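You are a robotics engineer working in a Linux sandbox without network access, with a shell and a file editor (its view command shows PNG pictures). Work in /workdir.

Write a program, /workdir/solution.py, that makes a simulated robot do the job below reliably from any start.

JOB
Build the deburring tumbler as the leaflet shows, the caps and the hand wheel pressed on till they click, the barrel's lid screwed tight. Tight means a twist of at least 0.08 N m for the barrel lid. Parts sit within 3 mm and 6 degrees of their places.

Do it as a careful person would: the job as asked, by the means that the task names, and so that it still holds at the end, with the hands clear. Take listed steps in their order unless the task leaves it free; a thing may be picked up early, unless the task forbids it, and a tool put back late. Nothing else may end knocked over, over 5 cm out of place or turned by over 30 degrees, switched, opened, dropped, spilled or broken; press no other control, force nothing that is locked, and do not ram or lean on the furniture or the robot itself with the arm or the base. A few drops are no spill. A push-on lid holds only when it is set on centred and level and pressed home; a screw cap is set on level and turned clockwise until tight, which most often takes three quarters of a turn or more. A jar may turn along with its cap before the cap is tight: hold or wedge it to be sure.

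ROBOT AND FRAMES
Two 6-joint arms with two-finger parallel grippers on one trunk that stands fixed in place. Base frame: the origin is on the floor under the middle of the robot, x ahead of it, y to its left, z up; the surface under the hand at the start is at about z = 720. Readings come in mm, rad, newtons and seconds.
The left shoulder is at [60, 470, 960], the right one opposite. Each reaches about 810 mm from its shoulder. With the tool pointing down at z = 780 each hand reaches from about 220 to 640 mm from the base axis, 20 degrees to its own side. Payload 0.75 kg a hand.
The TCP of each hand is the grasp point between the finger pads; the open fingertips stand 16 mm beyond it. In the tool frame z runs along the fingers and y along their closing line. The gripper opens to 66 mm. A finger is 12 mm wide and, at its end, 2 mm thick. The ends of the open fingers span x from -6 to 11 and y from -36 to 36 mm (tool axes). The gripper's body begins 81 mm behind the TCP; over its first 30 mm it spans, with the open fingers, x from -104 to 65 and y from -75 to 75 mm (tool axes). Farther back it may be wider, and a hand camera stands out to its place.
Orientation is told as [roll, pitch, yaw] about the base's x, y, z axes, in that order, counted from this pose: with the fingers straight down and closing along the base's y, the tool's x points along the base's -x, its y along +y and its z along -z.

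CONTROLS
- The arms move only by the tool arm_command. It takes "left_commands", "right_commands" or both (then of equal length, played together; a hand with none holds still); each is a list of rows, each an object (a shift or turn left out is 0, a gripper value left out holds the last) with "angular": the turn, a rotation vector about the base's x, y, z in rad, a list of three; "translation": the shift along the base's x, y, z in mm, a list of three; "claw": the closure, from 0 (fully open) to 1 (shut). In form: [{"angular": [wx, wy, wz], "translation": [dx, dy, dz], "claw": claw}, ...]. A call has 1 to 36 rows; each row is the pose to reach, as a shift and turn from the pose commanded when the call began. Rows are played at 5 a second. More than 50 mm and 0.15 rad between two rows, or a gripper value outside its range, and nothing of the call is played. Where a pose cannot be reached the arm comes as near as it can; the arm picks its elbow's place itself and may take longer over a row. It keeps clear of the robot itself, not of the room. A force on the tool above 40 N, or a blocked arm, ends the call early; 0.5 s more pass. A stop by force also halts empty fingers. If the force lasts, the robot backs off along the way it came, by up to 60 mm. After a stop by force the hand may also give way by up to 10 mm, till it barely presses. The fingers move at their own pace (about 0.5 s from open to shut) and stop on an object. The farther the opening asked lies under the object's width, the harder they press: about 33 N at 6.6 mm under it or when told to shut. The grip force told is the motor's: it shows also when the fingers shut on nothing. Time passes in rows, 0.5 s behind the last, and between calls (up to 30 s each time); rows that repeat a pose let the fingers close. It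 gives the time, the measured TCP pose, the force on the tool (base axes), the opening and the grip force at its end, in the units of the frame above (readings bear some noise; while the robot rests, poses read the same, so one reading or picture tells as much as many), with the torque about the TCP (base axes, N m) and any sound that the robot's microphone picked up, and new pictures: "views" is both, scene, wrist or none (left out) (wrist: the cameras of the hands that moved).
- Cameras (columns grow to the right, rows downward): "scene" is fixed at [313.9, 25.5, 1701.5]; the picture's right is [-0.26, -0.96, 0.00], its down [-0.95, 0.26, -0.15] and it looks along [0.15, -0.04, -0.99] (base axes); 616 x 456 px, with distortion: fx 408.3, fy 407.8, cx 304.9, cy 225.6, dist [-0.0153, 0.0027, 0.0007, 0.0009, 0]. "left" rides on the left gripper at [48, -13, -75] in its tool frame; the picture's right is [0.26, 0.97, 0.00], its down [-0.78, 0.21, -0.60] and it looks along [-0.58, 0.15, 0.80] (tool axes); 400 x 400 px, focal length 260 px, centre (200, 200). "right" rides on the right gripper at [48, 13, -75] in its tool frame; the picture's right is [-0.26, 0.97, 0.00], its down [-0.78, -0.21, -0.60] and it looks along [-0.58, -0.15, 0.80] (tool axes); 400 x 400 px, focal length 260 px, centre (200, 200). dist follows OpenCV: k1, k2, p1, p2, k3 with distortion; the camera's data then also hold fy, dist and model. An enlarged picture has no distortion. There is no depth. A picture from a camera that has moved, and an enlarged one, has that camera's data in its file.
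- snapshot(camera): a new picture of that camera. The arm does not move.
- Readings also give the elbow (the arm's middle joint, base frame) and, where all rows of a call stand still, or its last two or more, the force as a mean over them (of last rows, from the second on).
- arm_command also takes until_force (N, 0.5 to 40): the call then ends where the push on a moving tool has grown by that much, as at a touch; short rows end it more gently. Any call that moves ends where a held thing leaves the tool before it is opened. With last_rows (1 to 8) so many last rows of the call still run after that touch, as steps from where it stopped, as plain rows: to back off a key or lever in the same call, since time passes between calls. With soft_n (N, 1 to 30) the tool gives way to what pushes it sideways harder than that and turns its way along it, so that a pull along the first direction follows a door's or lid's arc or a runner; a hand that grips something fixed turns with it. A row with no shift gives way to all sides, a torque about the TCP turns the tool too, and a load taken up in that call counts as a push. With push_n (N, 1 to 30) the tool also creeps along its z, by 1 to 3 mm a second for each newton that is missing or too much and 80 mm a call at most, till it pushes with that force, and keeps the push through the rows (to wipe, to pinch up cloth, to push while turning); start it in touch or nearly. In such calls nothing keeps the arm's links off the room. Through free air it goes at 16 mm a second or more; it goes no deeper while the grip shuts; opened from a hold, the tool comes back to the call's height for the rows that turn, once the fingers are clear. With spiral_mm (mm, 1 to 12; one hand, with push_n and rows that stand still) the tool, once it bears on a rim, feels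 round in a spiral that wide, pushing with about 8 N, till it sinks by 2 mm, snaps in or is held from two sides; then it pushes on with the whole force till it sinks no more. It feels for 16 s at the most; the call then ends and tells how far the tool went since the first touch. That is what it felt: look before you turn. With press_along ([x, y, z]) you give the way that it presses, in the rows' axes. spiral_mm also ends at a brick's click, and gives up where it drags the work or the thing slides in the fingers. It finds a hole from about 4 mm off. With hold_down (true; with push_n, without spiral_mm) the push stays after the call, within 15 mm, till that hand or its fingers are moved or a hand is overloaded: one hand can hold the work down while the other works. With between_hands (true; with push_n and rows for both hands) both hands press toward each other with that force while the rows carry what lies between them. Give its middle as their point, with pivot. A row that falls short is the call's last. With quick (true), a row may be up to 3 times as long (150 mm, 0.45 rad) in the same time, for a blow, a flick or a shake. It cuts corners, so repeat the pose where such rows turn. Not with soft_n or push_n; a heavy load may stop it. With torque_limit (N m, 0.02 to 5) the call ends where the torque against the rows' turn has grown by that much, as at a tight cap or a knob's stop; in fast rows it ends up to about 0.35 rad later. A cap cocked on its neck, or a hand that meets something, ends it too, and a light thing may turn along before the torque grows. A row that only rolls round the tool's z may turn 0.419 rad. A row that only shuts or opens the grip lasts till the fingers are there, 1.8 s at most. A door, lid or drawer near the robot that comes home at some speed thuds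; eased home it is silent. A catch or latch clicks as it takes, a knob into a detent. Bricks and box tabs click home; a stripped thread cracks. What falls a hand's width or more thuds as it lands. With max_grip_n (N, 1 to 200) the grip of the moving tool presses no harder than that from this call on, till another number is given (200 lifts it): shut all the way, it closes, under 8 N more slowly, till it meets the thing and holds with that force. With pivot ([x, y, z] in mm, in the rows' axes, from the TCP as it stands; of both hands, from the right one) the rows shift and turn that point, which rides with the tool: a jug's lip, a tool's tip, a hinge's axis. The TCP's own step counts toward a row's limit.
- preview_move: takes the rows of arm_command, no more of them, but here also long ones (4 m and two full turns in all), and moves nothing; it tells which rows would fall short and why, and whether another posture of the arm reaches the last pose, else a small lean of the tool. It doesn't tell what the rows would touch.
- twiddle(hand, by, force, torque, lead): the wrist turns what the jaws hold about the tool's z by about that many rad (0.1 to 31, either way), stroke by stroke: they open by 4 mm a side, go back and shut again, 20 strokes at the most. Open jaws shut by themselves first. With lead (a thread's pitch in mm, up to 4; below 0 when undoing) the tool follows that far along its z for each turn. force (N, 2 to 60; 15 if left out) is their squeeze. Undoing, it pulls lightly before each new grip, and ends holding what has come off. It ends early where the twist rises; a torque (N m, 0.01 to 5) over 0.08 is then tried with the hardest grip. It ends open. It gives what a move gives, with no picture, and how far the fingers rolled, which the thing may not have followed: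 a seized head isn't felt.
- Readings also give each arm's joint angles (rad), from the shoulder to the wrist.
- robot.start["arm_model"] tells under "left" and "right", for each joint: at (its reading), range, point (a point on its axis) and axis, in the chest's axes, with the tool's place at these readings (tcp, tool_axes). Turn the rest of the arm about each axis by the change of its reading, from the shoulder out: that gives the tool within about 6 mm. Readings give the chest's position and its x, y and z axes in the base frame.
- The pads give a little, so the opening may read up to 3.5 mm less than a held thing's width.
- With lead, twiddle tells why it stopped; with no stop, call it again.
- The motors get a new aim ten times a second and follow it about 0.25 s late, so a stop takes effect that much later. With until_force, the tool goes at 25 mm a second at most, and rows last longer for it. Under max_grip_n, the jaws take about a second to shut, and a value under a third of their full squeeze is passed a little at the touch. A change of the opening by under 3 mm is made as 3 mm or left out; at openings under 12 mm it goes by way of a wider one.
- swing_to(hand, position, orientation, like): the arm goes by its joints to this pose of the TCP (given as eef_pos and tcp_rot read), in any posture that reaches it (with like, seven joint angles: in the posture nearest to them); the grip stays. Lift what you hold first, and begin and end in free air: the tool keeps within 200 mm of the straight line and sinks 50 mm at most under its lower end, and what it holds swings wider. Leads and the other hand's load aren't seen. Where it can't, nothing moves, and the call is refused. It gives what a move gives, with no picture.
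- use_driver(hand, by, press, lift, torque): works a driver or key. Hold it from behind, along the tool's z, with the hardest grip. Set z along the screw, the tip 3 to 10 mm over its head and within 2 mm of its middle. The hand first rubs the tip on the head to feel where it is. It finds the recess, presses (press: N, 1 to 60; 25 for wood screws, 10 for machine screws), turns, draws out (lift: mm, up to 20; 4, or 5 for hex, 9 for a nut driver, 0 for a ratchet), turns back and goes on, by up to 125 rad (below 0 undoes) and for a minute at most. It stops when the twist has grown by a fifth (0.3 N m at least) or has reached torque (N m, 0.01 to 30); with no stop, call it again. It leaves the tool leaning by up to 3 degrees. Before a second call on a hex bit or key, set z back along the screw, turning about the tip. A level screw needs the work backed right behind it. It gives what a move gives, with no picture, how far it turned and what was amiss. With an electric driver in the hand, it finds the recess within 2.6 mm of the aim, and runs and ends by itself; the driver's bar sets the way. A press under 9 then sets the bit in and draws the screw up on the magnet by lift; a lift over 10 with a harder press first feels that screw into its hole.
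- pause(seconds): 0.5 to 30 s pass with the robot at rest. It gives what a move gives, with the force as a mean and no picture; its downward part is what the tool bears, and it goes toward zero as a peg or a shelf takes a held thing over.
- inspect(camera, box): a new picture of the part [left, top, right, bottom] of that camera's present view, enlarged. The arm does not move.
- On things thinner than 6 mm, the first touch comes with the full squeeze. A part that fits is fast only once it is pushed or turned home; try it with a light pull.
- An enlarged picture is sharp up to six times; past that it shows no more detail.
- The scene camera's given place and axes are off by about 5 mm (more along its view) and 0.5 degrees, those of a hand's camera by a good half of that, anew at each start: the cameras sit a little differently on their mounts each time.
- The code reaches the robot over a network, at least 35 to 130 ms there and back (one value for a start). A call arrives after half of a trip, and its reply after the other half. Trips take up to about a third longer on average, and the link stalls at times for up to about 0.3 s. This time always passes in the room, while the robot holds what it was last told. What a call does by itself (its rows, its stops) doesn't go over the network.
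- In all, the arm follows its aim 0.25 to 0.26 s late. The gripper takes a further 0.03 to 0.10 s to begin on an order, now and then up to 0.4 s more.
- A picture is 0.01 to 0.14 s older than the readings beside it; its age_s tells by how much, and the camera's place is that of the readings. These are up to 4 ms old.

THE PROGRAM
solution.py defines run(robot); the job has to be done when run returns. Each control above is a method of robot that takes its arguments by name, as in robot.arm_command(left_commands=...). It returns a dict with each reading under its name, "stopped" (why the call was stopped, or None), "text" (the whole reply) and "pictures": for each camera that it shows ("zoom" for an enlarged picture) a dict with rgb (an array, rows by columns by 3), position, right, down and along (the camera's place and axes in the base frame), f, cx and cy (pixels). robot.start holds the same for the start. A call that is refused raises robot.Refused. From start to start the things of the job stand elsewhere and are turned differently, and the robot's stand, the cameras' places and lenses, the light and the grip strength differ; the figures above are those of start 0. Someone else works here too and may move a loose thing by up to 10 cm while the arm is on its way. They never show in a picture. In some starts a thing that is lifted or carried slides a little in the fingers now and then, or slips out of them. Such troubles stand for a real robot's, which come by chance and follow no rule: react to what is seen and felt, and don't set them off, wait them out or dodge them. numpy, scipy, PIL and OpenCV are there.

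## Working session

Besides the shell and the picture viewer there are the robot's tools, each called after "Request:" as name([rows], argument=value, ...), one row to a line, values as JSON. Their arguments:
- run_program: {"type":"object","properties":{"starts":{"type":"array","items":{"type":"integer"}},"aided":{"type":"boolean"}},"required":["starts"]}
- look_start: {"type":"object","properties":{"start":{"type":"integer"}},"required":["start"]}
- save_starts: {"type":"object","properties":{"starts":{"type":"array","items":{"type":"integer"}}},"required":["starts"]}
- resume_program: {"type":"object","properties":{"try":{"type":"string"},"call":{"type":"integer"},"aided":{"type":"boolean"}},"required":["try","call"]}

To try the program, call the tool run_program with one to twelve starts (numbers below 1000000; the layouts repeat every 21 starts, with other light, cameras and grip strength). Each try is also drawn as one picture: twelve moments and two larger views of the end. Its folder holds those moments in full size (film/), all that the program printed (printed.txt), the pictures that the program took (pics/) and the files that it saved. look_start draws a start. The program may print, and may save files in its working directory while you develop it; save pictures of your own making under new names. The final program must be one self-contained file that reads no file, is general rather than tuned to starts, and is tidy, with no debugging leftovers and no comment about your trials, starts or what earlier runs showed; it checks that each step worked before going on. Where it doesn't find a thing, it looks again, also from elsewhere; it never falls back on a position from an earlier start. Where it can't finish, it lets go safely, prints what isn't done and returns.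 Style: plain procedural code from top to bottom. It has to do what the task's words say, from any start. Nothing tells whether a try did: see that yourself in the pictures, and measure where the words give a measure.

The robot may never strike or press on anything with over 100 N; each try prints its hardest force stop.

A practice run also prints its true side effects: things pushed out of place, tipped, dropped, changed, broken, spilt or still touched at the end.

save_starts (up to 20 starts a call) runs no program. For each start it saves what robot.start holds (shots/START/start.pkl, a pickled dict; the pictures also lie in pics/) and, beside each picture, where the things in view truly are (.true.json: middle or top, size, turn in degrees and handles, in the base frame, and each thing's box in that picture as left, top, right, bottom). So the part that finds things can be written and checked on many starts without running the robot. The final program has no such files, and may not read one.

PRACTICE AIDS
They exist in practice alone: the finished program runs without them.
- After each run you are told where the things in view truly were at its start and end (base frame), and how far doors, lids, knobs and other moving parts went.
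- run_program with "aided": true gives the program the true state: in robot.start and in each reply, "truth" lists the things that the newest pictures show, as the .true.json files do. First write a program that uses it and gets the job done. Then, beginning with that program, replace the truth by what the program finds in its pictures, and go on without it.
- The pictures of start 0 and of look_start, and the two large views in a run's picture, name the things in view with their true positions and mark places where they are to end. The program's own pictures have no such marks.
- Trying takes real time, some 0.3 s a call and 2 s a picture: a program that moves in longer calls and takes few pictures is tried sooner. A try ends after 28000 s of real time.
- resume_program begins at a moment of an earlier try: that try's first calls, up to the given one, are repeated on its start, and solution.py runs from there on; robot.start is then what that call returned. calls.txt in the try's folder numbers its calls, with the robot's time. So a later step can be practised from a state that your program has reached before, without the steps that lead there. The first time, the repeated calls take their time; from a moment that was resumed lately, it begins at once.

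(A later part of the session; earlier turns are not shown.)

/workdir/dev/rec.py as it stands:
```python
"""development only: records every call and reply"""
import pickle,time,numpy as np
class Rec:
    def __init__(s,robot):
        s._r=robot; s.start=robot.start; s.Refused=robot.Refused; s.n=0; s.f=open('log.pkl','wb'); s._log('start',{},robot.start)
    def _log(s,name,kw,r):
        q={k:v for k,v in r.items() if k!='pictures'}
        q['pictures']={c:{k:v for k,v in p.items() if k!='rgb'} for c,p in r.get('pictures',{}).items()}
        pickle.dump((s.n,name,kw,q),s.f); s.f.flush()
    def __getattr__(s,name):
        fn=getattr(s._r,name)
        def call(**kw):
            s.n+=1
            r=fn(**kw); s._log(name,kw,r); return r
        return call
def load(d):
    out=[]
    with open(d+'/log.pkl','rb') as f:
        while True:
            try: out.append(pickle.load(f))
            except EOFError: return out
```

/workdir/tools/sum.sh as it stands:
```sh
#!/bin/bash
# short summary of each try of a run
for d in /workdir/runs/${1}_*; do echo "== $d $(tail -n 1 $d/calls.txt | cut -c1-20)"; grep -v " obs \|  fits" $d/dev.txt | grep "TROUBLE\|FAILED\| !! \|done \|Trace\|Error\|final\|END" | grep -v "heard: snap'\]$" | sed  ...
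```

Request:
run_program(starts=[23,26,28,29,31,32,33,34], aided=true)

```text
start 23: the program ran to its end; ended at 1132 s after 806 calls; force stops 0; side effects: none; picture: runs/037_start23/film.png
truly, at the start (base frame, mm): chip pan middle [447.0, 34.0, 730.0], turned -132.0 degrees; bearing block middle [553.0, 174.0, 743.0], turned -95.0 degrees; bearing block middle [511.0, 107.0, 743.0], turned -152.0 degrees; bearing block middle [602.0, 86.0, 743.0], turned -123.0 degrees; bearing block middle [557.0, 53.0, 743.0], turned -154.0 degrees; drive roller middle [624.0, -113.0, 740.0], turned 134.0 degrees; idle roller middle [667.0, -142.0, 740.0], turned 134.0 degrees; tumbler barrel middle [611.0, -21.0, 769.0], turned 23.0 degrees; bearing cap middle [249.0, -185.0, 726.0], turned -130.0 degrees; bearing cap middle [268.0, -125.0, 726.0], turned -130.0 degrees; bearing cap middle [352.0, -59.0, 726.0], turned -165.0 degrees; bearing cap middle [305.0, -105.0, 726.0], turned -134.0 degrees; hand wheel middle [350.0, -253.0, 729.0], turned 40.0 degrees; barrel lid middle [439.0, -277.0, 727.0], turned 7.0 degrees; leaflet middle [710.0, -328.0, 853.0], turned -135.0 degrees; tumbler base middle [491.0, -110.0, 730.0], turned -135.0 degrees
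truly, at the end (base frame, mm): chip pan middle [491.0, -109.0, 740.0], turned -135.0 degrees; bearing block middle [557.0, -74.0, 753.0], turned -135.0 degrees; bearing block middle [527.0, -44.0, 753.0], turned -135.0 degrees; bearing block middle [425.0, -146.0, 753.0], turned -135.0 degrees; bearing block middle [455.0, -176.0, 753.0], turned -135.0 degrees; drive roller middle [469.0, -102.0, 767.0], turned -45.0 degrees; idle roller middle [507.0, -125.0, 767.0], turned -45.0 degrees; tumbler barrel middle [495.0, -106.0, 797.0], turned 135.0 degrees; bearing cap middle [557.0, -74.0, 773.0], turned -135.0 degrees; bearing cap middle [425.0, -146.0, 773.0], turned 45.0 degrees; bearing cap middle [527.0, -44.0, 773.0], turned -135.0 degrees; bearing cap middle [455.0, -176.0, 773.0], turned -135.0 degrees; hand wheel middle [405.0, -165.0, 767.0], turned 135.0 degrees; barrel lid middle [527.0, -74.0, 797.0], turned 135.0 degrees; leaflet middle [710.0, -328.0, 853.0], turned -135.0 degrees; tumbler base middle [491.0, -110.0, 730.0], turned -135.0 degrees
Not done: nothing

start 26: the program ran to its end; ended at 1085 s after 857 calls; force stops 0; side effects: none; picture: runs/037_start26/film.png
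truly, at the start (base frame, mm): chip pan middle [426.0, 12.0, 730.0], turned -134.0 degrees; bearing block middle [562.0, 150.0, 743.0], turned -115.0 degrees; bearing block middle [519.0, 102.0, 743.0], turned -143.0 degrees; bearing block middle [601.0, 116.0, 743.0], turned -137.0 degrees; bearing block middle [541.0, 60.0, 743.0], turned -129.0 degrees; drive roller middle [587.0, -166.0, 740.0], turned 137.0 degrees; idle roller middle [631.0, -192.0, 740.0], turned 137.0 degrees; tumbler barrel middle [658.0, 15.0, 769.0], turned 77.0 degrees; bearing cap middle [244.0, -158.0, 726.0], turned -144.0 degrees; bearing cap middle [282.0, -89.0, 726.0], turned -124.0 degrees; bearing cap middle [326.0, -209.0, 726.0], turned -115.0 degrees; bearing cap middle [346.0, -128.0, 726.0], turned -148.0 degrees; hand wheel middle [499.0, -274.0, 729.0], turned 75.0 degrees; barrel lid middle [349.0, -287.0, 727.0], turned 76.0 degrees; tumbler base middle [491.0, -110.0, 730.0], turned -135.0 degrees; leaflet middle [684.0, -344.0, 853.0], turned -134.0 degrees
truly, at the end (base frame, mm): chip pan middle [490.0, -110.0, 740.0], turned -135.0 degrees; bearing block middle [527.0, -44.0, 753.0], turned -135.0 degrees; bearing block middle [558.0, -74.0, 753.0], turned -135.0 degrees; bearing block middle [425.0, -146.0, 753.0], turned -135.0 degrees; bearing block middle [456.0, -176.0, 753.0], turned -135.0 degrees; drive roller middle [469.0, -102.0, 767.0], turned 135.0 degrees; idle roller middle [507.0, -125.0, 767.0], turned -45.0 degrees; tumbler barrel middle [496.0, -105.0, 797.0], turned -45.0 degrees; bearing cap middle [456.0, -176.0, 773.0], turned 45.0 degrees; bearing cap middle [425.0, -146.0, 773.0], turned -135.0 degrees; bearing cap middle [558.0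, -74.0, 773.0], turned 45.0 degrees; bearing cap middle [527.0, -44.0, 773.0], turned -135.0 degrees; hand wheel middle [406.0, -165.0, 767.0], turned 135.0 degrees; barrel lid middle [528.0, -73.0, 797.0], turned 135.0 degrees; leaflet middle [684.0, -344.0, 853.0], turned -134.0 degrees; tumbler base middle [491.0, -110.0, 730.0], turned -135.0 degrees
Trouble: the block 4 has slid in the fingers
Trouble: the barrel is not where it was
Not done: nothing

start 28: the program ran to its end; ended at 960 s after 721 calls; force stops 0; side effects: none; picture: runs/037_start28/film.png
truly, at the start (base frame, mm): chip pan middle [427.0, 27.0, 730.0], turned -140.0 degrees; bearing block middle [595.0, 145.0, 743.0], turned -112.0 degrees; bearing block middle [539.0, 115.0, 743.0], turned -132.0 degrees; bearing block middle [637.0, 100.0, 743.0], turned -150.0 degrees; bearing block middle [584.0, 45.0, 743.0], turned -135.0 degrees; drive roller middle [563.0, -203.0, 740.0], turned 149.0 degrees; idle roller middle [611.0, -219.0, 740.0], turned 149.0 degrees; tumbler barrel middle [662.0, -75.0, 769.0], turned 22.0 degrees; bearing cap middle [266.0, -222.0, 726.0], turned -143.0 degrees; bearing cap middle [363.0, -75.0, 726.0], turned -118.0 degrees; bearing cap middle [290.0, -179.0, 726.0], turned -160.0 degrees; bearing cap middle [331.0, -208.0, 726.0], turned -142.0 degrees; hand wheel middle [375.0, -259.0, 729.0], turned 55.0 degrees; barrel lid middle [400.0, -333.0, 727.0], turned 34.0 degrees; tumbler base middle [491.0, -110.0, 730.0], turned -135.0 degrees; roller rest middle [589.0, -206.0, 731.0], turned -121.0 degrees
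truly, at the end (base frame, mm): chip pan middle [490.0, -110.0, 740.0], turned -135.0 degrees; bearing block middle [456.0, -175.0, 753.0], turned -135.0 degrees; bearing block middle [558.0, -74.0, 753.0], turned -135.0 degrees; bearing block middle [527.0, -44.0, 753.0], turned -135.0 degrees; bearing block middle [425.0, -146.0, 753.0], turned -135.0 degrees; drive roller middle [468.0, -103.0, 767.0], turned 135.0 degrees; idle roller middle [507.0, -125.0, 767.0], turned 135.0 degrees; tumbler barrel middle [495.0, -106.0, 797.0], turned 135.0 degrees; bearing cap middle [527.0, -44.0, 773.0], turned 45.0 degrees; bearing cap middle [425.0, -146.0, 773.0], turned -135.0 degrees; bearing cap middle [456.0, -175.0, 773.0], turned -135.0 degrees; bearing cap middle [558.0, -74.0, 773.0], turned -135.0 degrees; hand wheel middle [404.0, -166.0, 767.0], turned 135.0 degrees; barrel lid middle [527.0, -74.0, 797.0], turned 135.0 degrees; roller rest middle [590.0, -206.0, 731.0], turned -121.0 degrees; leaflet middle [710.0, -328.0, 853.0], turned -135.0 degrees
Not done: nothing

start 29: the program ran to its end; ended at 1151 s after 862 calls; force stops 0; side effects: none; picture: runs/037_start29/film.png
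truly, at the start (base frame, mm): chip pan middle [436.0, 8.0, 730.0], turned -133.0 degrees; bearing block middle [599.0, 143.0, 743.0], turned -146.0 degrees; bearing block middle [481.0, 91.0, 743.0], turned -134.0 degrees; bearing block middle [543.0, 134.0, 743.0], turned -161.0 degrees; bearing block middle [584.0, 78.0, 743.0], turned -155.0 degrees; drive roller middle [607.0, -130.0, 740.0], turned 137.0 degrees; idle roller middle [652.0, -156.0, 740.0], turned 137.0 degrees; tumbler barrel middle [614.0, -3.0, 769.0], turned 31.0 degrees; bearing cap middle [242.0, -186.0, 726.0], turned -140.0 degrees; bearing cap middle [343.0, -42.0, 726.0], turned -150.0 degrees; bearing cap middle [390.0, -309.0, 726.0], turned -119.0 degrees; bearing cap middle [330.0, -153.0, 726.0], turned -155.0 degrees; hand wheel middle [377.0, -240.0, 729.0], turned 27.0 degrees; barrel lid middle [514.0, -294.0, 727.0], turned 31.0 degrees; tumbler base middle [491.0, -110.0, 730.0], turned -135.0 degrees; leaflet middle [699.0, -324.0, 853.0], turned -136.0 degrees
truly, at the end (base frame, mm): chip pan middle [490.0, -109.0, 740.0], turned -135.0 degrees; bearing block middle [456.0, -176.0, 753.0], turned -135.0 degrees; bearing block middle [558.0, -74.0, 753.0], turned -135.0 degrees; bearing block middle [526.0, -43.0, 754.0], turned -135.0 degrees; bearing block middle [425.0, -146.0, 753.0], turned -134.0 degrees; drive roller middle [468.0, -101.0, 768.0], turned -46.0 degrees; idle roller middle [507.0, -125.0, 767.0], turned -45.0 degrees; tumbler barrel middle [496.0, -105.0, 797.0], turned 135.0 degrees; bearing cap middle [456.0, -176.0, 773.0], turned 45.0 degrees; bearing cap middle [425.0, -146.0, 773.0], turned -134.0 degrees; bearing cap middle [558.0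, -74.0, 773.0], turned 45.0 degrees; bearing cap middle [525.0, -41.0, 774.0], turned -135.0 degrees; hand wheel middle [406.0, -165.0, 767.0], turned -44.0 degrees; barrel lid middle [527.0, -73.0, 797.0], turned 135.0 degrees; leaflet middle [699.0, -324.0, 853.0], turned -136.0 degrees; tumbler base middle [491.0, -110.0, 730.0], turned -135.0 degrees
Trouble: the block 4 has slid in the fingers
Trouble: the block 4 has slid in the fingers
Not done: nothing

start 31: the program ran to its end; ended at 3100 s after 1623 calls; force stops 2, the hardest at 55 N; side effects: none; picture: runs/037_start31/film.png
truly, at the start (base frame, mm): chip pan middle [379.0, -39.0, 730.0], turned -122.0 degrees; bearing block middle [468.0, 96.0, 743.0], turned -137.0 degrees; bearing block middle [593.0, 14.0, 743.0], turned -158.0 degrees; bearing block middle [551.0, 114.0, 743.0], turned -90.0 degrees; bearing block middle [507.0, 73.0, 743.0], turned -108.0 degrees; drive roller middle [617.0, -143.0, 740.0], turned 126.0 degrees; idle roller middle [656.0, -177.0, 740.0], turned 126.0 degrees; tumbler barrel middle [666.0, 59.0, 769.0], turned 63.0 degrees; bearing cap middle [232.0, -142.0, 726.0], turned -141.0 degrees; bearing cap middle [276.0, -111.0, 726.0], turned -127.0 degrees; bearing cap middle [366.0, -222.0, 726.0], turned -155.0 degrees; bearing cap middle [343.0, -149.0, 726.0], turned -128.0 degrees; hand wheel middle [485.0, -251.0, 729.0], turned 44.0 degrees; barrel lid middle [381.0, -330.0, 727.0], turned 28.0 degrees; leaflet middle [710.0, -328.0, 853.0], turned -135.0 degrees; tumbler base middle [491.0, -110.0, 730.0], turned -135.0 degrees
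truly, at the end (base frame, mm): chip pan middle [491.0, -109.0, 740.0], turned -135.0 degrees; bearing block middle [423.0, 31.0, 743.0], turned -82.0 degrees; bearing block middle [559.0, -75.0, 754.0], turned -135.0 degrees; bearing block middle [426.0, -146.0, 753.0], turned -135.0 degrees; bearing block middle [456.0, -176.0, 753.0], turned -135.0 degrees; drive roller middle [396.0, -105.0, 761.0], turned -117.0 degrees; idle roller middle [509.0, -125.0, 768.0], turned -46.0 degrees; tumbler barrel middle [489.0, -92.0, 775.0], turned 130.0 degrees; bearing cap middle [355.0, -184.0, 731.0], turned 69.0 degrees; bearing cap middle [456.0, -176.0, 773.0], turned -135.0 degrees; bearing cap middle [560.0, -76.0, 774.0], turned -135.0 degrees; bearing cap middle [423.0, 31.0, 763.0], turned -82.0 degrees; hand wheel middle [321.0, -61.0, 741.0], turned 47.0 degrees; barrel lid middle [523.0, -62.0, 773.0], turned 134.0 degrees; leaflet middle [710.0, -328.0, 853.0], turned -135.0 degrees; tumbler base middle [491.0, -110.0, 730.0], turned -135.0 degrees
Trouble: the block 2 has slid in the fingers
Trouble: no grip takes the cap 4 to its place
Trouble: no grip takes the cap 4 to its place
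Trouble: no grip takes the cap 4 to its place
Trouble: the cap 4 is not where it was
Trouble: the right arm did not get there: stopped in row 3 (right hand): the force on the tool passed its limit at 40 N (the readings are from after the stop); the commanded pose is now the measured one
The cap 4 was not put back: the right arm did not get there: stopped in row 5 (right hand): the force on the tool passed its limit at 55 N (the readings are from after the stop); the commanded pose is now the measured one
Trouble: no grip takes the cap 4 to its place
Trouble: no grip takes the cap 4 to its place
Trouble: no grip takes the cap 4 to its place
Not done: cap, wheel, barrel, lid

start 32: the program ran to its end; ended at 1163 s after 919 calls; force stops 0; side effects: none; picture: runs/037_start32/film.png
truly, at the start (base frame, mm): chip pan middle [418.0, 5.0, 730.0], turned -124.0 degrees; bearing block middle [480.0, 73.0, 743.0], turned -101.0 degrees; bearing block middle [549.0, 118.0, 743.0], turned -135.0 degrees; bearing block middle [588.0, 93.0, 743.0], turned -111.0 degrees; bearing block middle [524.0, 25.0, 743.0], turned -136.0 degrees; drive roller middle [568.0, -199.0, 740.0], turned 144.0 degrees; idle roller middle [615.0, -220.0, 740.0], turned 144.0 degrees; tumbler barrel middle [642.0, -56.0, 769.0], turned 16.0 degrees; bearing cap middle [336.0, -76.0, 726.0], turned -165.0 degrees; bearing cap middle [269.0, -134.0, 726.0], turned -156.0 degrees; bearing cap middle [406.0, -213.0, 726.0], turned -160.0 degrees; bearing cap middle [312.0, -179.0, 726.0], turned -124.0 degrees; hand wheel middle [353.0, -254.0, 729.0], turned 36.0 degrees; barrel lid middle [439.0, -292.0, 727.0], turned 73.0 degrees; tumbler base middle [491.0,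 -110.0, 730.0], turned -135.0 degrees; roller rest middle [594.0, -205.0, 731.0], turned -126.0 degrees
truly, at the end (base frame, mm): chip pan middle [490.0, -110.0, 740.0], turned -135.0 degrees; bearing block middle [557.0, -74.0, 753.0], turned -135.0 degrees; bearing block middle [528.0, -43.0, 753.0], turned -135.0 degrees; bearing block middle [455.0, -176.0, 753.0], turned -135.0 degrees; bearing block middle [426.0, -145.0, 753.0], turned -135.0 degrees; drive roller middle [469.0, -102.0, 767.0], turned 135.0 degrees; idle roller middle [507.0, -125.0, 767.0], turned -45.0 degrees; tumbler barrel middle [495.0, -106.0, 797.0], turned 135.0 degrees; bearing cap middle [455.0, -176.0, 773.0], turned -135.0 degrees; bearing cap middle [426.0, -145.0, 773.0], turned 45.0 degrees; bearing cap middle [557.0, -74.0, 773.0], turned -135.0 degrees; bearing cap middle [528.0, -43.0, 773.0], turned -135.0 degrees; hand wheel middle [405.0, -165.0, 767.0], turned 135.0 degrees; barrel lid middle [527.0, -74.0, 797.0], turned 135.0 degrees; roller rest middle [594.0, -205.0, 731.0], turned -126.0 degrees; leaflet middle [710.0, -328.0, 853.0], turned -135.0 degrees
Trouble: the block 3 has slid in the fingers
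Trouble: the block 3 has slid in the fingers
Trouble: the block 4 has slid in the fingers
Trouble: the cap 1 is not where it was
Not done: nothing

start 33: the program ran to its end; ended at 1201 s after 918 calls; force stops 0; side effects: none; picture: runs/037_start33/film.png
truly, at the start (base frame, mm): chip pan middle [456.0, 26.0, 730.0], turned -136.0 degrees; bearing block middle [639.0, 121.0, 743.0], turned -109.0 degrees; bearing block middle [520.0, 108.0, 743.0], turned -116.0 degrees; bearing block middle [569.0, -11.0, 743.0], turned -120.0 degrees; bearing block middle [602.0, -37.0, 743.0], turned -127.0 degrees; drive roller middle [554.0, -189.0, 740.0], turned 132.0 degrees; idle roller middle [596.0, -219.0, 740.0], turned 132.0 degrees; tumbler barrel middle [692.0, -47.0, 769.0], turned 76.0 degrees; bearing cap middle [275.0, -171.0, 726.0], turned -164.0 degrees; bearing cap middle [321.0, -104.0, 726.0], turned -148.0 degrees; bearing cap middle [278.0, -244.0, 726.0], turned -167.0 degrees; bearing cap middle [335.0, -158.0, 726.0], turned -140.0 degrees; hand wheel middle [386.0, -227.0, 729.0], turned 66.0 degrees; barrel lid middle [458.0, -339.0, 727.0], turned 57.0 degrees; leaflet middle [691.0, -334.0, 853.0], turned -137.0 degrees; roller rest middle [579.0, -200.0, 731.0], turned -138.0 degrees
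truly, at the end (base frame, mm): chip pan middle [491.0, -110.0, 740.0], turned -135.0 degrees; bearing block middle [455.0, -176.0, 753.0], turned -135.0 degrees; bearing block middle [559.0, -76.0, 754.0], turned -135.0 degrees; bearing block middle [425.0, -146.0, 753.0], turned -135.0 degrees; bearing block middle [527.0, -43.0, 753.0], turned -135.0 degrees; drive roller middle [468.0, -102.0, 767.0], turned 135.0 degrees; idle roller middle [507.0, -127.0, 768.0], turned -46.0 degrees; tumbler barrel middle [496.0, -106.0, 797.0], turned -45.0 degrees; bearing cap middle [455.0, -176.0, 773.0], turned -135.0 degrees; bearing cap middle [425.0, -146.0, 773.0], turned -135.0 degrees; bearing cap middle [560.0, -78.0, 774.0], turned 45.0 degrees; bearing cap middle [527.0, -43.0, 773.0], turned -135.0 degrees; hand wheel middle [405.0, -165.0, 767.0], turned 135.0 degrees; barrel lid middle [528.0, -74.0, 796.0], turned 134.0 degrees; leaflet middle [691.0, -334.0, 853.0], turned -137.0 degrees; roller rest middle [579.0, -201.0, 731.0], turned -138.0 degrees
Trouble: the block 2 has slid in the fingers
Trouble: the block 3 has slid in the fingers
Trouble: no grip takes the cap to its place
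Trouble: no grip takes the cap to its place
Trouble: no grip takes the cap to its place
Trouble: no grip takes the cap to its place
Trouble: no grip takes the cap to its place
Trouble: no grip takes the cap to its place
Not done: cap

start 34: the program ran to its end; ended at 3551 s after 1766 calls; force stops 0; side effects: none; picture: runs/037_start34/film.png
truly, at the start (base frame, mm): chip pan middle [397.0, -32.0, 730.0], turned -144.0 degrees; bearing block middle [571.0, 183.0, 743.0], turned -96.0 degrees; bearing block middle [507.0, 125.0, 743.0], turned -148.0 degrees; bearing block middle [605.0, 127.0, 743.0], turned -120.0 degrees; bearing block middle [567.0, 97.0, 743.0], turned -105.0 degrees; drive roller middle [625.0, -139.0, 740.0], turned 152.0 degrees; idle roller middle [674.0, -152.0, 740.0], turned 152.0 degrees; tumbler barrel middle [667.0, 21.0, 769.0], turned 27.0 degrees; bearing cap middle [238.0, -227.0, 726.0], turned -125.0 degrees; bearing cap middle [307.0, -66.0, 726.0], turned -136.0 degrees; bearing cap middle [272.0, -124.0, 726.0], turned -153.0 degrees; bearing cap middle [342.0, -110.0, 726.0], turned -162.0 degrees; hand wheel middle [352.0, -267.0, 729.0], turned 38.0 degrees; barrel lid middle [473.0, -331.0, 727.0], turned 66.0 degrees; leaflet middle [710.0, -328.0, 853.0], turned -135.0 degrees; tumbler base middle [491.0, -110.0, 730.0], turned -135.0 degrees
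truly, at the end (base frame, mm): chip pan middle [491.0, -109.0, 740.0], turned -135.0 degrees; bearing block middle [345.0, -74.0, 734.0], turned -45.0 degrees; bearing block middle [557.0, -73.0, 753.0], turned -135.0 degrees; bearing block middle [426.0, -146.0, 753.0], turned -133.0 degrees; bearing block middle [455.0, -176.0, 753.0], turned -135.0 degrees; drive roller middle [455.0, -101.0, 766.0], turned 150.0 degrees; idle roller middle [506.0, -125.0, 767.0], turned -45.0 degrees; tumbler barrel middle [559.0, -166.0, 748.0], turned -36.0 degrees; bearing cap middle [557.0, -73.0, 773.0], turned 45.0 degrees; bearing cap middle [387.0, -22.0, 726.0], turned -132.0 degrees; bearing cap middle [455.0, -176.0, 773.0], turned 45.0 degrees; bearing cap middle [359.0, -59.0, 735.0], turned -45.0 degrees; hand wheel middle [410.0, -174.0, 787.0], turned -14.0 degrees; barrel lid middle [586.0, -129.0, 748.0], turned -36.0 degrees; leaflet middle [710.0, -328.0, 853.0], turned -135.0 degrees; tumbler base middle [491.0, -110.0, 730.0], turned -135.0 degrees
Trouble: the cap 2 is not where it was
Trouble: the cap 1 is not where it was
Trouble: no grip takes the cap 1 to its place
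Trouble: no grip takes the cap 1 to its place
Trouble: no grip takes the cap 1 to its place
Trouble: no grip takes the cap 1 to its place
Trouble: no grip takes the cap 1 to its place
Trouble: no grip takes the cap 1 to its place
Trouble: no grip takes the cap 1 to its place
Trouble: no grip takes the cap 1 to its place
Not done: cap, wheel, barrel, lid
```

```bash
cd /workdir && W=190 tools/sum.sh 037 16
```

```text
== /workdir/runs/037_start23 806 1132.4 s inspect
[186] FIT FAILED block 3
[564] done wheel [ 98.3 -20.5  47. ] yaw 135.0 tilt 90 
[606] done barrel [-4.2  1.4 78. ] yaw -49.0 tilt 92 
[779] final height 84.80953534497866 True
[800] done lid [-50.9   0.   77. ] yaw 135.0 tilt 90 
[806] END 54.746113578
== /workdir/runs/037_start26 857 1084.7 s inspect
[239] FIT FAILED block 4
[243] TROUBLE the block 4 has slid in the fingers
[464] FIT FAILED cap 2
[609] done wheel [ 96.9 -20.5  47. ] yaw 135.0 tilt 90 
[612] TROUBLE the barrel is not where it was
[670] done barrel [-5.7  0.  77. ] yaw 135.0 tilt 90 
[834] final height 85.11782663556006 True
[851] done lid [-52.3   0.   77. ] yaw 135.0 tilt 90 
[857] END 57.769145461
== /workdir/runs/037_start28 721 960.4 s inspect
[506] done wheel [ 98.3 -20.5  47. ] yaw 135.0 tilt 90 
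[532] done barrel [-7.1  0.  77. ] yaw -45.0 tilt 90 
[699] final height 85.8228622568016 True
[715] done lid [-50.9   0.   77. ] yaw 135.0 tilt 90 
[721] END 48.221610024
== /workdir/runs/037_start29 862 1151.2 s inspect
[233] FIT FAILED block 4
[237] TROUBLE the block 4 has slid in the fingers
[293] FIT FAILED block 4
[297] TROUBLE the block 4 has slid in the fingers
[644] done wheel [ 96.9 -20.5  47. ] yaw 135.0 tilt 90 
[689] done barrel [-7.8  0.7 77. ] yaw -45.0 tilt 90 
[850] final height 85.27178793769518 True
[856] done lid [-51.6  -0.7  77. ] yaw 135.0 tilt 90 
[862] END 60.480712404
== /workdir/runs/037_start31 1623 3099.4 s arm_co
[225] FIT FAILED block 2
[229] TROUBLE the block 2 has slid in the fingers
[566] done wheel [ 99.  -21.2  47. ] yaw 135.0 tilt 90 
[614] done barrel [-5.7  0.  77. ] yaw -45.0 tilt 90 
[775] final height 84.82764140545618 True
[781] done lid [-49.5  -1.4  76. ] yaw 135.0 tilt 90 
[806]    !! None ['heard: pop']
[902] TROUBLE no grip takes the cap 4 to its place
[1046] TROUBLE no grip takes the cap 4 to its place
[1166] TROUBLE no grip takes the cap 4 to its place
[1220] TROUBLE the cap 4 is not where it was
[1263]    !! None ['heard: thud']
[1272]    !! stopped in row 3 (right hand): the force on the tool passed its limit at 40 N (the readings are from after the stop); the commanded pose is now the measured one ['stopped in row
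[1272] TROUBLE the right arm did not get there: stopped in row 3 (right hand): the force on the tool passed its limit at 40 N (the readings are from after the stop); the commanded pose is no
[1281]    !! stopped in row 5 (right hand): the force on the tool passed its limit at 55 N (the readings are from after the stop); the commanded pose is now the measured one ['stopped in row
[1281] TROUBLE in put_back the right arm did not get there: stopped in row 5 (right hand): the force on the tool passed its limit at 55 N (the readings are from after the stop); the commande
== /workdir/runs/037_start32 919 1162.9 s inspect
[111] FIT FAILED block 3
[115] TROUBLE the block 3 has slid in the fingers
[173] FIT FAILED block 3
[177] TROUBLE the block 3 has slid in the fingers
[280] FIT FAILED block 4
[284] TROUBLE the block 4 has slid in the fingers
[566] TROUBLE the cap 1 is not where it was
[697] done wheel [ 99.7 -20.5  47. ] yaw 135.0 tilt 90 
[743] done barrel [-4.2  0.  77. ] yaw -45.0 tilt 90 
[907] final height 85.18508456437247 True
[913] done lid [-50.9   0.   77. ] yaw 135.0 tilt 90 
[919] END 63.774769736
== /workdir/runs/037_start33 918 1201.1 s arm_com
[149] FIT FAILED block 2
[153] TROUBLE the block 2 has slid in the fingers
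[354] FIT FAILED block 3
[358] TROUBLE the block 3 has slid in the fingers
[656] done wheel [ 96.2 -21.2  47. ] yaw 135.0 tilt 91 
[704] done barrel [-3.5  0.7 79. ] yaw 139.0 tilt 92 
[877] final height 84.4127062106938 True
[883] done lid [-50.9   0.   76. ] yaw 134.0 tilt 91 base [492.0, -110.0, 730.0] -135.0
[890] TROUBLE no grip takes the cap to its place
[896] TROUBLE no grip takes the cap to its place
[901] TROUBLE no grip takes the cap to its place
[906] TROUBLE no grip takes the cap to its place
[911] TROUBLE no grip takes the cap to its place
[916] TROUBLE no grip takes the cap to its place
[918] END 66.108804108
== /workdir/runs/037_start34 1766 3551.4 s arm_co
[453] TROUBLE the cap 2 is not where it was
[555] done wheel [ 99.7 -21.9  47. ] yaw 134.0 tilt 90 
[601] done barrel [-5.7  0.  77. ] yaw -45.0 tilt 90 
[752] final height 86.39616456983798 True
[769] done lid [-50.9  -1.4  76. ] yaw 135.0 tilt 90 
[790]    !! None ['heard: pop']
[825] TROUBLE the cap 1 is not where it was
[948] TROUBLE no grip takes the cap 1 to its place
[1062] TROUBLE no grip takes the cap 1 to its place
[1174] TROUBLE no grip takes the cap 1 to its place
[1298] TROUBLE no grip takes the cap 1 to its place
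[1411] TROUBLE no grip takes the cap 1 to its place
[1524] TROUBLE no grip takes the cap 1 to its place
[1645] TROUBLE no grip takes the cap 1 to its place
[1762] TROUBLE no grip takes the cap 1 to its place
[1766] END 2349.002875568
```

```bash
cd /workdir && cat tools/tr.py; cat > tools/caps.py <<'EOF'
import sys,numpy as np
sys.path[:0]=['/workdir/dev'];import rec
def frame(t):
    b=[x for x in t if x['name']=='tumbler base']
    c,a=(np.array(b[0]['centre'],float),np.radians(b[0]['yaw'])) if b else (np.array([491,-110,730.]),np.radians(-135))
    R=np.array([[np.cos(a),np.sin(a),0],[-np.sin(a),np.cos(a),0],[0,0,1]]);return lambda p:R@(np.array(p)-c)+[0,0,10]
for d in sys.argv[1:]:
    print(d);last=None
    for n,name,kw,q in rec.load('/workdir/runs/'+d):
        t=q.get('truth')
        if not t: continue
        f=frame(t);o=[]
        for X,Y in((-72,21),(-72,-21),(72,21),(72,-21)):
            c=[x for x in t if x['name']=='bearing cap' and np.hypot(*(f(x['centre'])[:2]-[X,Y]))<9 and f(x['centre'])[2]<57]
            o.append('%+.0f,%+.0f,%.0f/%d'%(*(f(c[0]['centre'])-[X,Y,53]),c[0]['tilt']) if c else '-')
        s=' '.join(f'{x:12s}' for x in o).replace('-0','+0')
        if s!=last and o.count('-')<3: print(n,s)
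        last=s
EOF
python3 tools/caps.py 037_start33 037_start29 | awk '$1>560 || NF==1' | cut -c1-70 | head -70
```

```text
"""truth of some things in the base's frame over some calls"""
import sys;sys.path.insert(0,'/workdir/dev')
import rec,numpy as np
np.set_printoptions(suppress=True,precision=1,linewidth=200)
d,a,b=sys.argv[1],int(sys.argv[2]),int(sys.argv[3]);names=sys.argv[4:]
c,s=np.cos(np.radians(-135)),np.sin(np.radians(-135));M=np.array([[c,s,0],[-s,c,0],[0,0,1]]);last=None
for n,name,kw,q in rec.load('/workdir/runs/'+d):
    if a<=n<=b:
        o=' | '.join(f"{t['name'].split()[-1] if 'roller' not in t['name'] else t['name'][:5]} {M@(np.array(t['centre'])-[491,-110,720])} y{t['yaw']} t{t['tilt']}" for t in q.get('truth') or [] if any(t['name'].endswith(x) or t['name'].startswith(x+' r') for x in names))
        if o!=last: print(n,name[:4],o,*[l for l in q['text'].split('\n') if l.startswith('heard')])
        last=o
037_start33
561 -2,+0,0/0    +0,+0,0/0    -            -           
564 +0,+0,0/0    +0,+0,0/0    -            -           
565 -2,+0,0/0    +0,+0,0/0    -1,+0,3/1    -           
567 -2,+0,0/0    +0,+0,0/0    -1,+1,3/1    -           
569 -2,+0,0/0    +0,+0,0/0    -1,+0,1/1    -           
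570 +0,+0,0/0    +0,+0,0/0    -1,+0,0/0    -           
571 +0,+0,0/0    +0,+0,0/0    -1,+1,1/0    -           
572 +0,+0,0/0    +0,+0,0/0    -1,+0,0/0    -           
604 +0,+0,0/0    -1,+0,0/0    -1,+0,0/0    -1,+1,3/1   
605 +0,+0,0/0    -1,+0,0/0    -1,+0,0/0    -1,+0,2/1   
608 +0,+0,0/0    -1,+0,0/0    -1,+0,0/0    -           
609 +0,+0,0/0    -1,+0,0/0    -1,+0,0/0    -1,+0,1/1   
610 +0,+0,0/0    -1,+0,0/0    -1,+0,0/0    -1,+0,0/0   
631 +0,+0,0/0    -2,+0,0/1    -1,+0,0/0    -1,+0,0/0   
632 +0,+0,0/0    -5,+0,1/7    -1,+0,0/0    -1,+0,0/0   
634 +0,+0,0/0    -6,+0,1/8    -1,+0,0/0    -1,+0,0/0   
639 +0,+0,0/0    -6,+0,1/8    -1,+0,0/0    -1,+0,0/1   
641 +0,+0,0/0    -6,+0,1/8    -1,+0,0/0    +0,+0,0/1   
643 +0,+0,0/0    -5,-1,1/7    -1,+0,0/0    +0,+0,0/1   
645 +0,+0,0/0    -5,-1,1/7    -1,+0,0/0    +0,+0,0/0   
648 +0,+0,0/0    -6,+0,1/7    -1,+0,0/0    +0,+0,0/0   
651 +0,+0,0/0    -5,+0,1/7    -1,+0,0/0    +0,+0,0/0   
654 +0,+0,0/0    -4,+0,1/6    -1,+0,0/0    +0,+0,0/1   
697 +0,+0,0/0    -4,+0,1/6    +0,+0,0/0    +0,+0,0/1   
698 +0,+0,0/0    -3,+0,1/3    +2,+1,1/3    +0,+0,0/0   
699 -1,+1,0/1    -3,+0,1/3    +2,+0,1/2    -1,-1,0/0   
700 -1,+1,0/1    -2,-1,0/3    +0,+0,0/0    -1,-1,0/0   
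701 -1,+1,0/0    -2,-1,1/2    +0,+0,0/0    +0,+0,0/0   
702 -1,+1,0/0    -2,+0,1/2    +0,+0,0/0    +0,+0,0/0   
703 -1,+1,0/0    -2,+0,0/2    +0,+0,0/0    +0,+0,0/0   
747 -1,+1,0/0    -2,+0,0/1    +0,+0,0/1    +0,+0,0/0   
749 -1,+1,0/1    -2,+0,0/1    -1,+1,0/0    +0,+0,0/0   
750 -1,+1,0/0    -2,+0,0/1    -1,+1,0/0    +0,+0,0/0   
752 -1,+1,0/1    -1,-1,0/1    -1,+1,0/0    +0,+0,0/0   
754 +0,+6,1/8    -2,+0,0/0    +0,+2,0/1    +0,+0,0/0   
755 +0,+6,1/9    -1,-1,0/0    +0,+3,1/4    +0,+0,0/0   
756 +0,+6,1/9    -1,-1,0/0    +0,+3,1/5    +0,+0,0/0   
757 +0,+6,1/9    -1,-1,0/0    +0,+4,1/6    -1,-1,0/0   
758 +0,+6,1/9    -1,-1,0/0    +0,+4,1/7    -1,-1,0/1   
760 -1,+5,2/8    -1,-1,0/0    -1,+4,1/6    +0,-2,1/2   
761 -1,+5,1/7    -1,-1,0/0    -1,+4,1/6    -1,-1,1/2   
762 -1,+5,1/7    -1,-1,0/0    -1,+4,1/6    -1,-1,0/1   
763 +0,+4,1/6    -2,+0,0/0    +0,+0,0/0    +0,+0,0/0   
764 -1,+1,0/0    -2,+0,0/0    -1,+1,0/0    +0,+0,0/0   
765 -1,+1,0/0    -2,+0,0/0    +0,+0,0/0    +0,+0,0/0   
766 -1,+1,0/0    -2,+0,0/0    -1,+1,0/0    +0,+0,0/0   
768 -1,+1,0/0    -1,-1,0/0    +0,+0,0/0    +0,+0,0/0   
769 -1,+1,0/1    -1,-1,0/0    +0,+0,0/0    +0,+0,0/0   
770 -1,+1,0/1    -1,-1,0/0    +0,+0,0/0    -1,-1,0/0   
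771 -1,+1,0/0    -2,+0,0/0    +0,+0,0/0    +0,+0,0/0   
776 +0,+2,1/2    -2,+0,0/0    +0,+0,0/0    +0,+0,0/0   
777 -1,+4,1/5    -1,-1,0/0    +0,+0,0/0    +0,+0,0/0   
778 +0,+4,1/7    -1,-1,0/0    +0,+0,0/0    +0,+0,0/0   
779 -1,+4,1/5    -1,-1,0/0    +0,+0,0/0    +0,+0,0/0   
780 -1,+1,0/0    -1,-1,0/0    +0,+0,0/0    +0,+0,0/0   
785 +0,+3,1/4    -1,-1,0/0    +0,+0,0/0    +0,+0,0/0   
786 +0,+4,1/6    -1,-1,0/0    +0,+0,0/0    +0,+0,0/0   
787 +0,+4,1/7    -1,-1,0/0    +0,+0,0/0    +0,+0,0/0   
788 +0,+4,1/6    -1,-1,0/0    +0,+0,0/0    +0,+0,0/0   
790 +0,+4,1/7    -1,-1,0/0    +0,+0,0/0    +0,+0,0/0   
793 +0,+6,1/8    -1,-1,0/1    +0,+0,0/1    +0,+0,0/0   
795 +0,+4,1/7    -1,+0,0/0    +0,+0,0/0    +0,+0,0/0   
796 +0,+3,1/5    -1,+0,0/0    +0,+0,0/0    +0,+0,0/0   
797 +0,+2,0/1    -1,+0,0/0    +0,+0,0/0    +0,+0,0/0   
798 +0,+2,1/2    -1,+0,0/0    +0,+0,0/0    +0,+0,0/0   
800 +0,+3,1/4    -1,+0,0/0    +0,+0,0/0    +0,+0,0/0   
801 +0,+4,1/7    -1,-1,0/0    +0,+0,0/1    +0,+0,0/0   
802 +0,+6,1/8    -1,-1,0/0    +0,+0,0/1    +0,+0,0/0   
803 +0,+4,1/7    -1,+0,0/0    +0,+0,0/0    +0,+0,0/0   
```

```bash
cd /workdir && for s in 33 29 31 28; do echo "== $s"; grep -E "height|twist|seat|grip |barrel \[" runs/037_start$s/dev.txt | grep -v obs | awk '{ if ($2=="height") printf "\n%s %.2f %s %s %s %s|", $1,$3,$4,$5,$6,$7; else if ($2=="twist") printf " %.2f", $3; else print substr($0,1,110) }'; done
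```

```text
== 33
[12] barrel [-187.42  107.51   20.  ] 3829 1.7533547547056476
[704] done barrel TRUE tumbler barrel [-3.5  0.7 79. ] yaw 139.0 tilt 92 base [491.0, -110.0, 730.0] -135.0
[740] barrel [1.35 1.82 3.26] TRUE tumbler barrel [-3.5  0.7 79. ] yaw 139.0 tilt 92 base [491.0, -110.0, 730.
[748] grip [1.23 1.52 3.01]
[750] seat [-0.24  1.91  2.96]

[759] 89.20 [-0.48 0.86 0.85] | -0.00 0.04 0.06
[767] 88.96 [-1.4 0.08 2.9 ]| 0.01 0.04 0.10
[775] 88.49 [-2.1 -0.04 3.59] | 0.13 0.14 0.14
[783] 87.48 [-4.29 -0.23 1.69] | 0.15 0.13 0.16
[791] 87.16 [-4.54 -1.28 -0.3 ]| 0.02 0.12 0.18
[799] 86.85 [-5.06 -1.03 1.02] | 0.04 0.06 0.11
[807] 86.62 [-4.79 -1.33 0.07] | 0.02 0.06 0.12
[815] 86.33 [-4.93 -1.27 -0.14] | 0.04 0.09 0.25
[823] 86.08 [-4.91 -1.83 0.21] | 0.15 0.20 0.20
[831] 85.74 [-5.48 -1.88 -0.34] | 0.10 0.09 0.10
[839] 85.42 [-5. -1.97 0.06] | 0.08 0.11 0.09
[847] 85.10 [-5.24 -2.01 -0.38] | 0.01 0.09 0.16
[855] 84.91 [-5.13 -1.94 -0.45] | 0.08 0.10 0.13
[863] 84.69 [-4.61 -1.17 0.24] | 0.12 0.18 0.28
[871] 84.44 [-4.21 -1.21 0.72] | 0.27[877] final height 84.4127062106938 True
[883] barrel [-1.12 -0.23  0.86] TRUE tumbler barrel [-5.7  0.  77. ] yaw -45.0 tilt 91 base [492.0, -110.0, 7
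[890] TROUBLE no grip takes the cap to its place
[896] TROUBLE no grip takes the cap to its place
[901] TROUBLE no grip takes the cap to its place
[906] TROUBLE no grip takes the cap to its place
[911] TROUBLE no grip takes the cap to its place
[916] TROUBLE no grip takes the cap to its place
== 29
[12] barrel [-168.16   19.56   19.99] 3800 1.720382075501579
[689] done barrel TRUE tumbler barrel [-7.8  0.7 77. ] yaw -45.0 tilt 90 base [491.0, -110.0, 730.0] -135.0
[729] barrel [-1.6   0.28  1.05] TRUE tumbler barrel [-7.8  0.7 77. ] yaw -45.0 tilt 90 base [491.0, -110.0, 7
[734] grip [-1.68  0.47  0.67]
[736] seat [-1.05  0.82  0.55]

[747] 89.72 [ 0.04 0.68 -0.37]| 0.06 0.03 0.05
[755] 89.40 [-0.24 0.37 -0.31] | 0.05 0.07 0.11
[763] 89.02 [-1.11 0.33 0.01] | 0.07 0.03 0.03
[771] 88.66 [-0.49 0.06 -0.13] | 0.02 0.08 0.08
[779] 88.31 [-0.27 -0.1 -0.35] | 0.02 0.08 0.09
[787] 87.89 [-0.9 -0.22 -0.56] | 0.04 0.10 0.11
[795] 87.59 [ 0.36 -0.51 -0.73]| -0.01 0.08 0.02
[803] 87.29 [ 0.13 -0.57 -0.24]| -0.02 0.12 0.14
[811] 86.92 [-0.17 -0.2 -0.26] | 0.04 0.11 0.06
[819] 86.54 [-1.06 -0.03 -0.11] | 0.06 0.10 0.09
[827] 86.12 [-1.76 0. -0.06] | 0.04 0.06 0.08
[835] 85.76 [-1.78 -0.04 -0.07] | 0.01 0.07 0.16
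[843] 85.43 [-1.26 0.39 0.04] | 0.18 0.45[850] final height 85.27178793769518 True
[856] barrel [-1.28  0.02  0.53] TRUE tumbler barrel [-7.1  0.  77. ] yaw 135.0 tilt 90 base [491.0, -110.0, 7
== 31
[12] barrel [-249.65   10.95   20.  ] 3675 1.7050750429163952
[614] done barrel TRUE tumbler barrel [-5.7  0.  77. ] yaw -45.0 tilt 90 base [491.0, -110.0, 730.0] -135.0
[651] barrel [-0.01 -0.06  0.85] TRUE tumbler barrel [-5.7  0.  77. ] yaw -45.0 tilt 90 base [491.0, -110.0, 7
[656] grip [-0.13 -0.11  0.41]
[658] seat [-0.05  0.18  0.3 ]

[672] 89.22 [ 3.25 -1. 2.55]| 0.11 0.05 0.12
[680] 88.77 [ 2.55 -0.77 2.24]| -0.03 0.05 0.04
[688] 88.42 [ 2.5 -1.29 2.39]| -0.01 0.02 0.04
[696] 87.91 [ 2.73 -1.76 1.77]| -0.07 0.03 0.05
[704] 87.57 [ 2.48 -1.87 1.89]| -0.01 0.08 0.08
[712] 87.25 [ 2.74 -2.15 2.03]| 0.10 0.14 0.11
[720] 86.98 [ 2.75 -2.1 1.07]| -0.06 0.04 0.06
[728] 86.58 [ 2.44 -2.32 1.12]| 0.01 -0.01 0.03
[736] 86.29 [ 2.65 -2.05 1.78]| 0.02 0.09 0.11
[744] 85.99 [ 2.64 -1.99 1.65]| -0.05 0.01 0.02
[752] 85.77 [ 3.06 -2.5 1.45]| -0.02 -0.01 0.04
[760] 85.40 [ 2.33 -2.52 1.49]| -0.04 -0.01 0.03
[768] 84.99 [ 2.29 -2.57 1.46]| 0.05 0.22[775] final height 84.82764140545618 True
[781] barrel [ 1.03 -1.35 -0.18] TRUE tumbler barrel [-4.2 -1.4 76. ] yaw 134.0 tilt 90 base [491.0, -110.0, 7
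[902] TROUBLE no grip takes the cap 4 to its place
[1046] TROUBLE no grip takes the cap 4 to its place
[1166] TROUBLE no grip takes the cap 4 to its place
[1409] TROUBLE no grip takes the cap 4 to its place
[1514] TROUBLE no grip takes the cap 4 to its place
[1619] TROUBLE no grip takes the cap 4 to its place
== 28
[12] barrel [-148.51  105.82   20.01] 3731 1.7427366430172204
[532] done barrel TRUE tumbler barrel [-7.1  0.  77. ] yaw -45.0 tilt 90 base [491.0, -110.0, 730.0] -135.0
[573] barrel [-1.27 -0.21  1.08] TRUE tumbler barrel [-7.1  0.  77. ] yaw -45.0 tilt 90 base [491.0, -110.0, 7
[581] grip [-1.21 -0.5   1.02]
[583] seat [-1.02 -0.3   0.49]

[596] 89.71 [-0.09 -0.19 -0.59] | -0.00 0.07 0.02
[604] 89.47 [ 0.23 -0.76 0.38]| -0.01 0.07 0.02
[612] 89.20 [ 0.26 -1.5 0.56]| -0.03 0.03 0.04
[620] 88.95 [ 0.5 -1.19 0.28]| 0.00 0.11 0.10
[628] 88.73 [ 1.82 -0.92 0.65]| 0.11 0.11 0.12
[636] 88.32 [ 0.41 -0.57 0.97]| 0.05 0.08 0.11
[644] 87.92 [-0.34 -0.64 0.35] | -0.05 0.01 0.05
[652] 87.72 [-1.12 -1.19 0.71] | 0.07 0.03 0.09
[660] 87.39 [-0.61 -1.16 0.43] | 0.08 0.08 0.11
[668] 87.04 [-1.31 -1.24 0.41] | 0.14 0.16 0.23
[676] 86.66 [-0.53 -1.06 0.38] | -0.01 0.10 0.11
[684] 86.27 [ 0.08 -1.08 0.34]| 0.08 0.13 0.21
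[692] 85.88 [ 0.02 -0.74 0.5| 0.14 0.41[699] final height 85.8228622568016 True
[705] barrel [ 1.45 -0.53  0.72] TRUE tumbler barrel [-4.2  0.  77. ] yaw 135.0 tilt 90 base [491.0, -110.0, 7
[708] grip [ 1.5  -0.37  1.03]
[710] seat [ 0.28 -0.56  0.36]
[715] barrel [-0.54 -0.42  0.58] TRUE tumbler barrel [-5.7  0.  77. ] yaw 135.0 tilt 90 base [491.0, -110.0, 7
```

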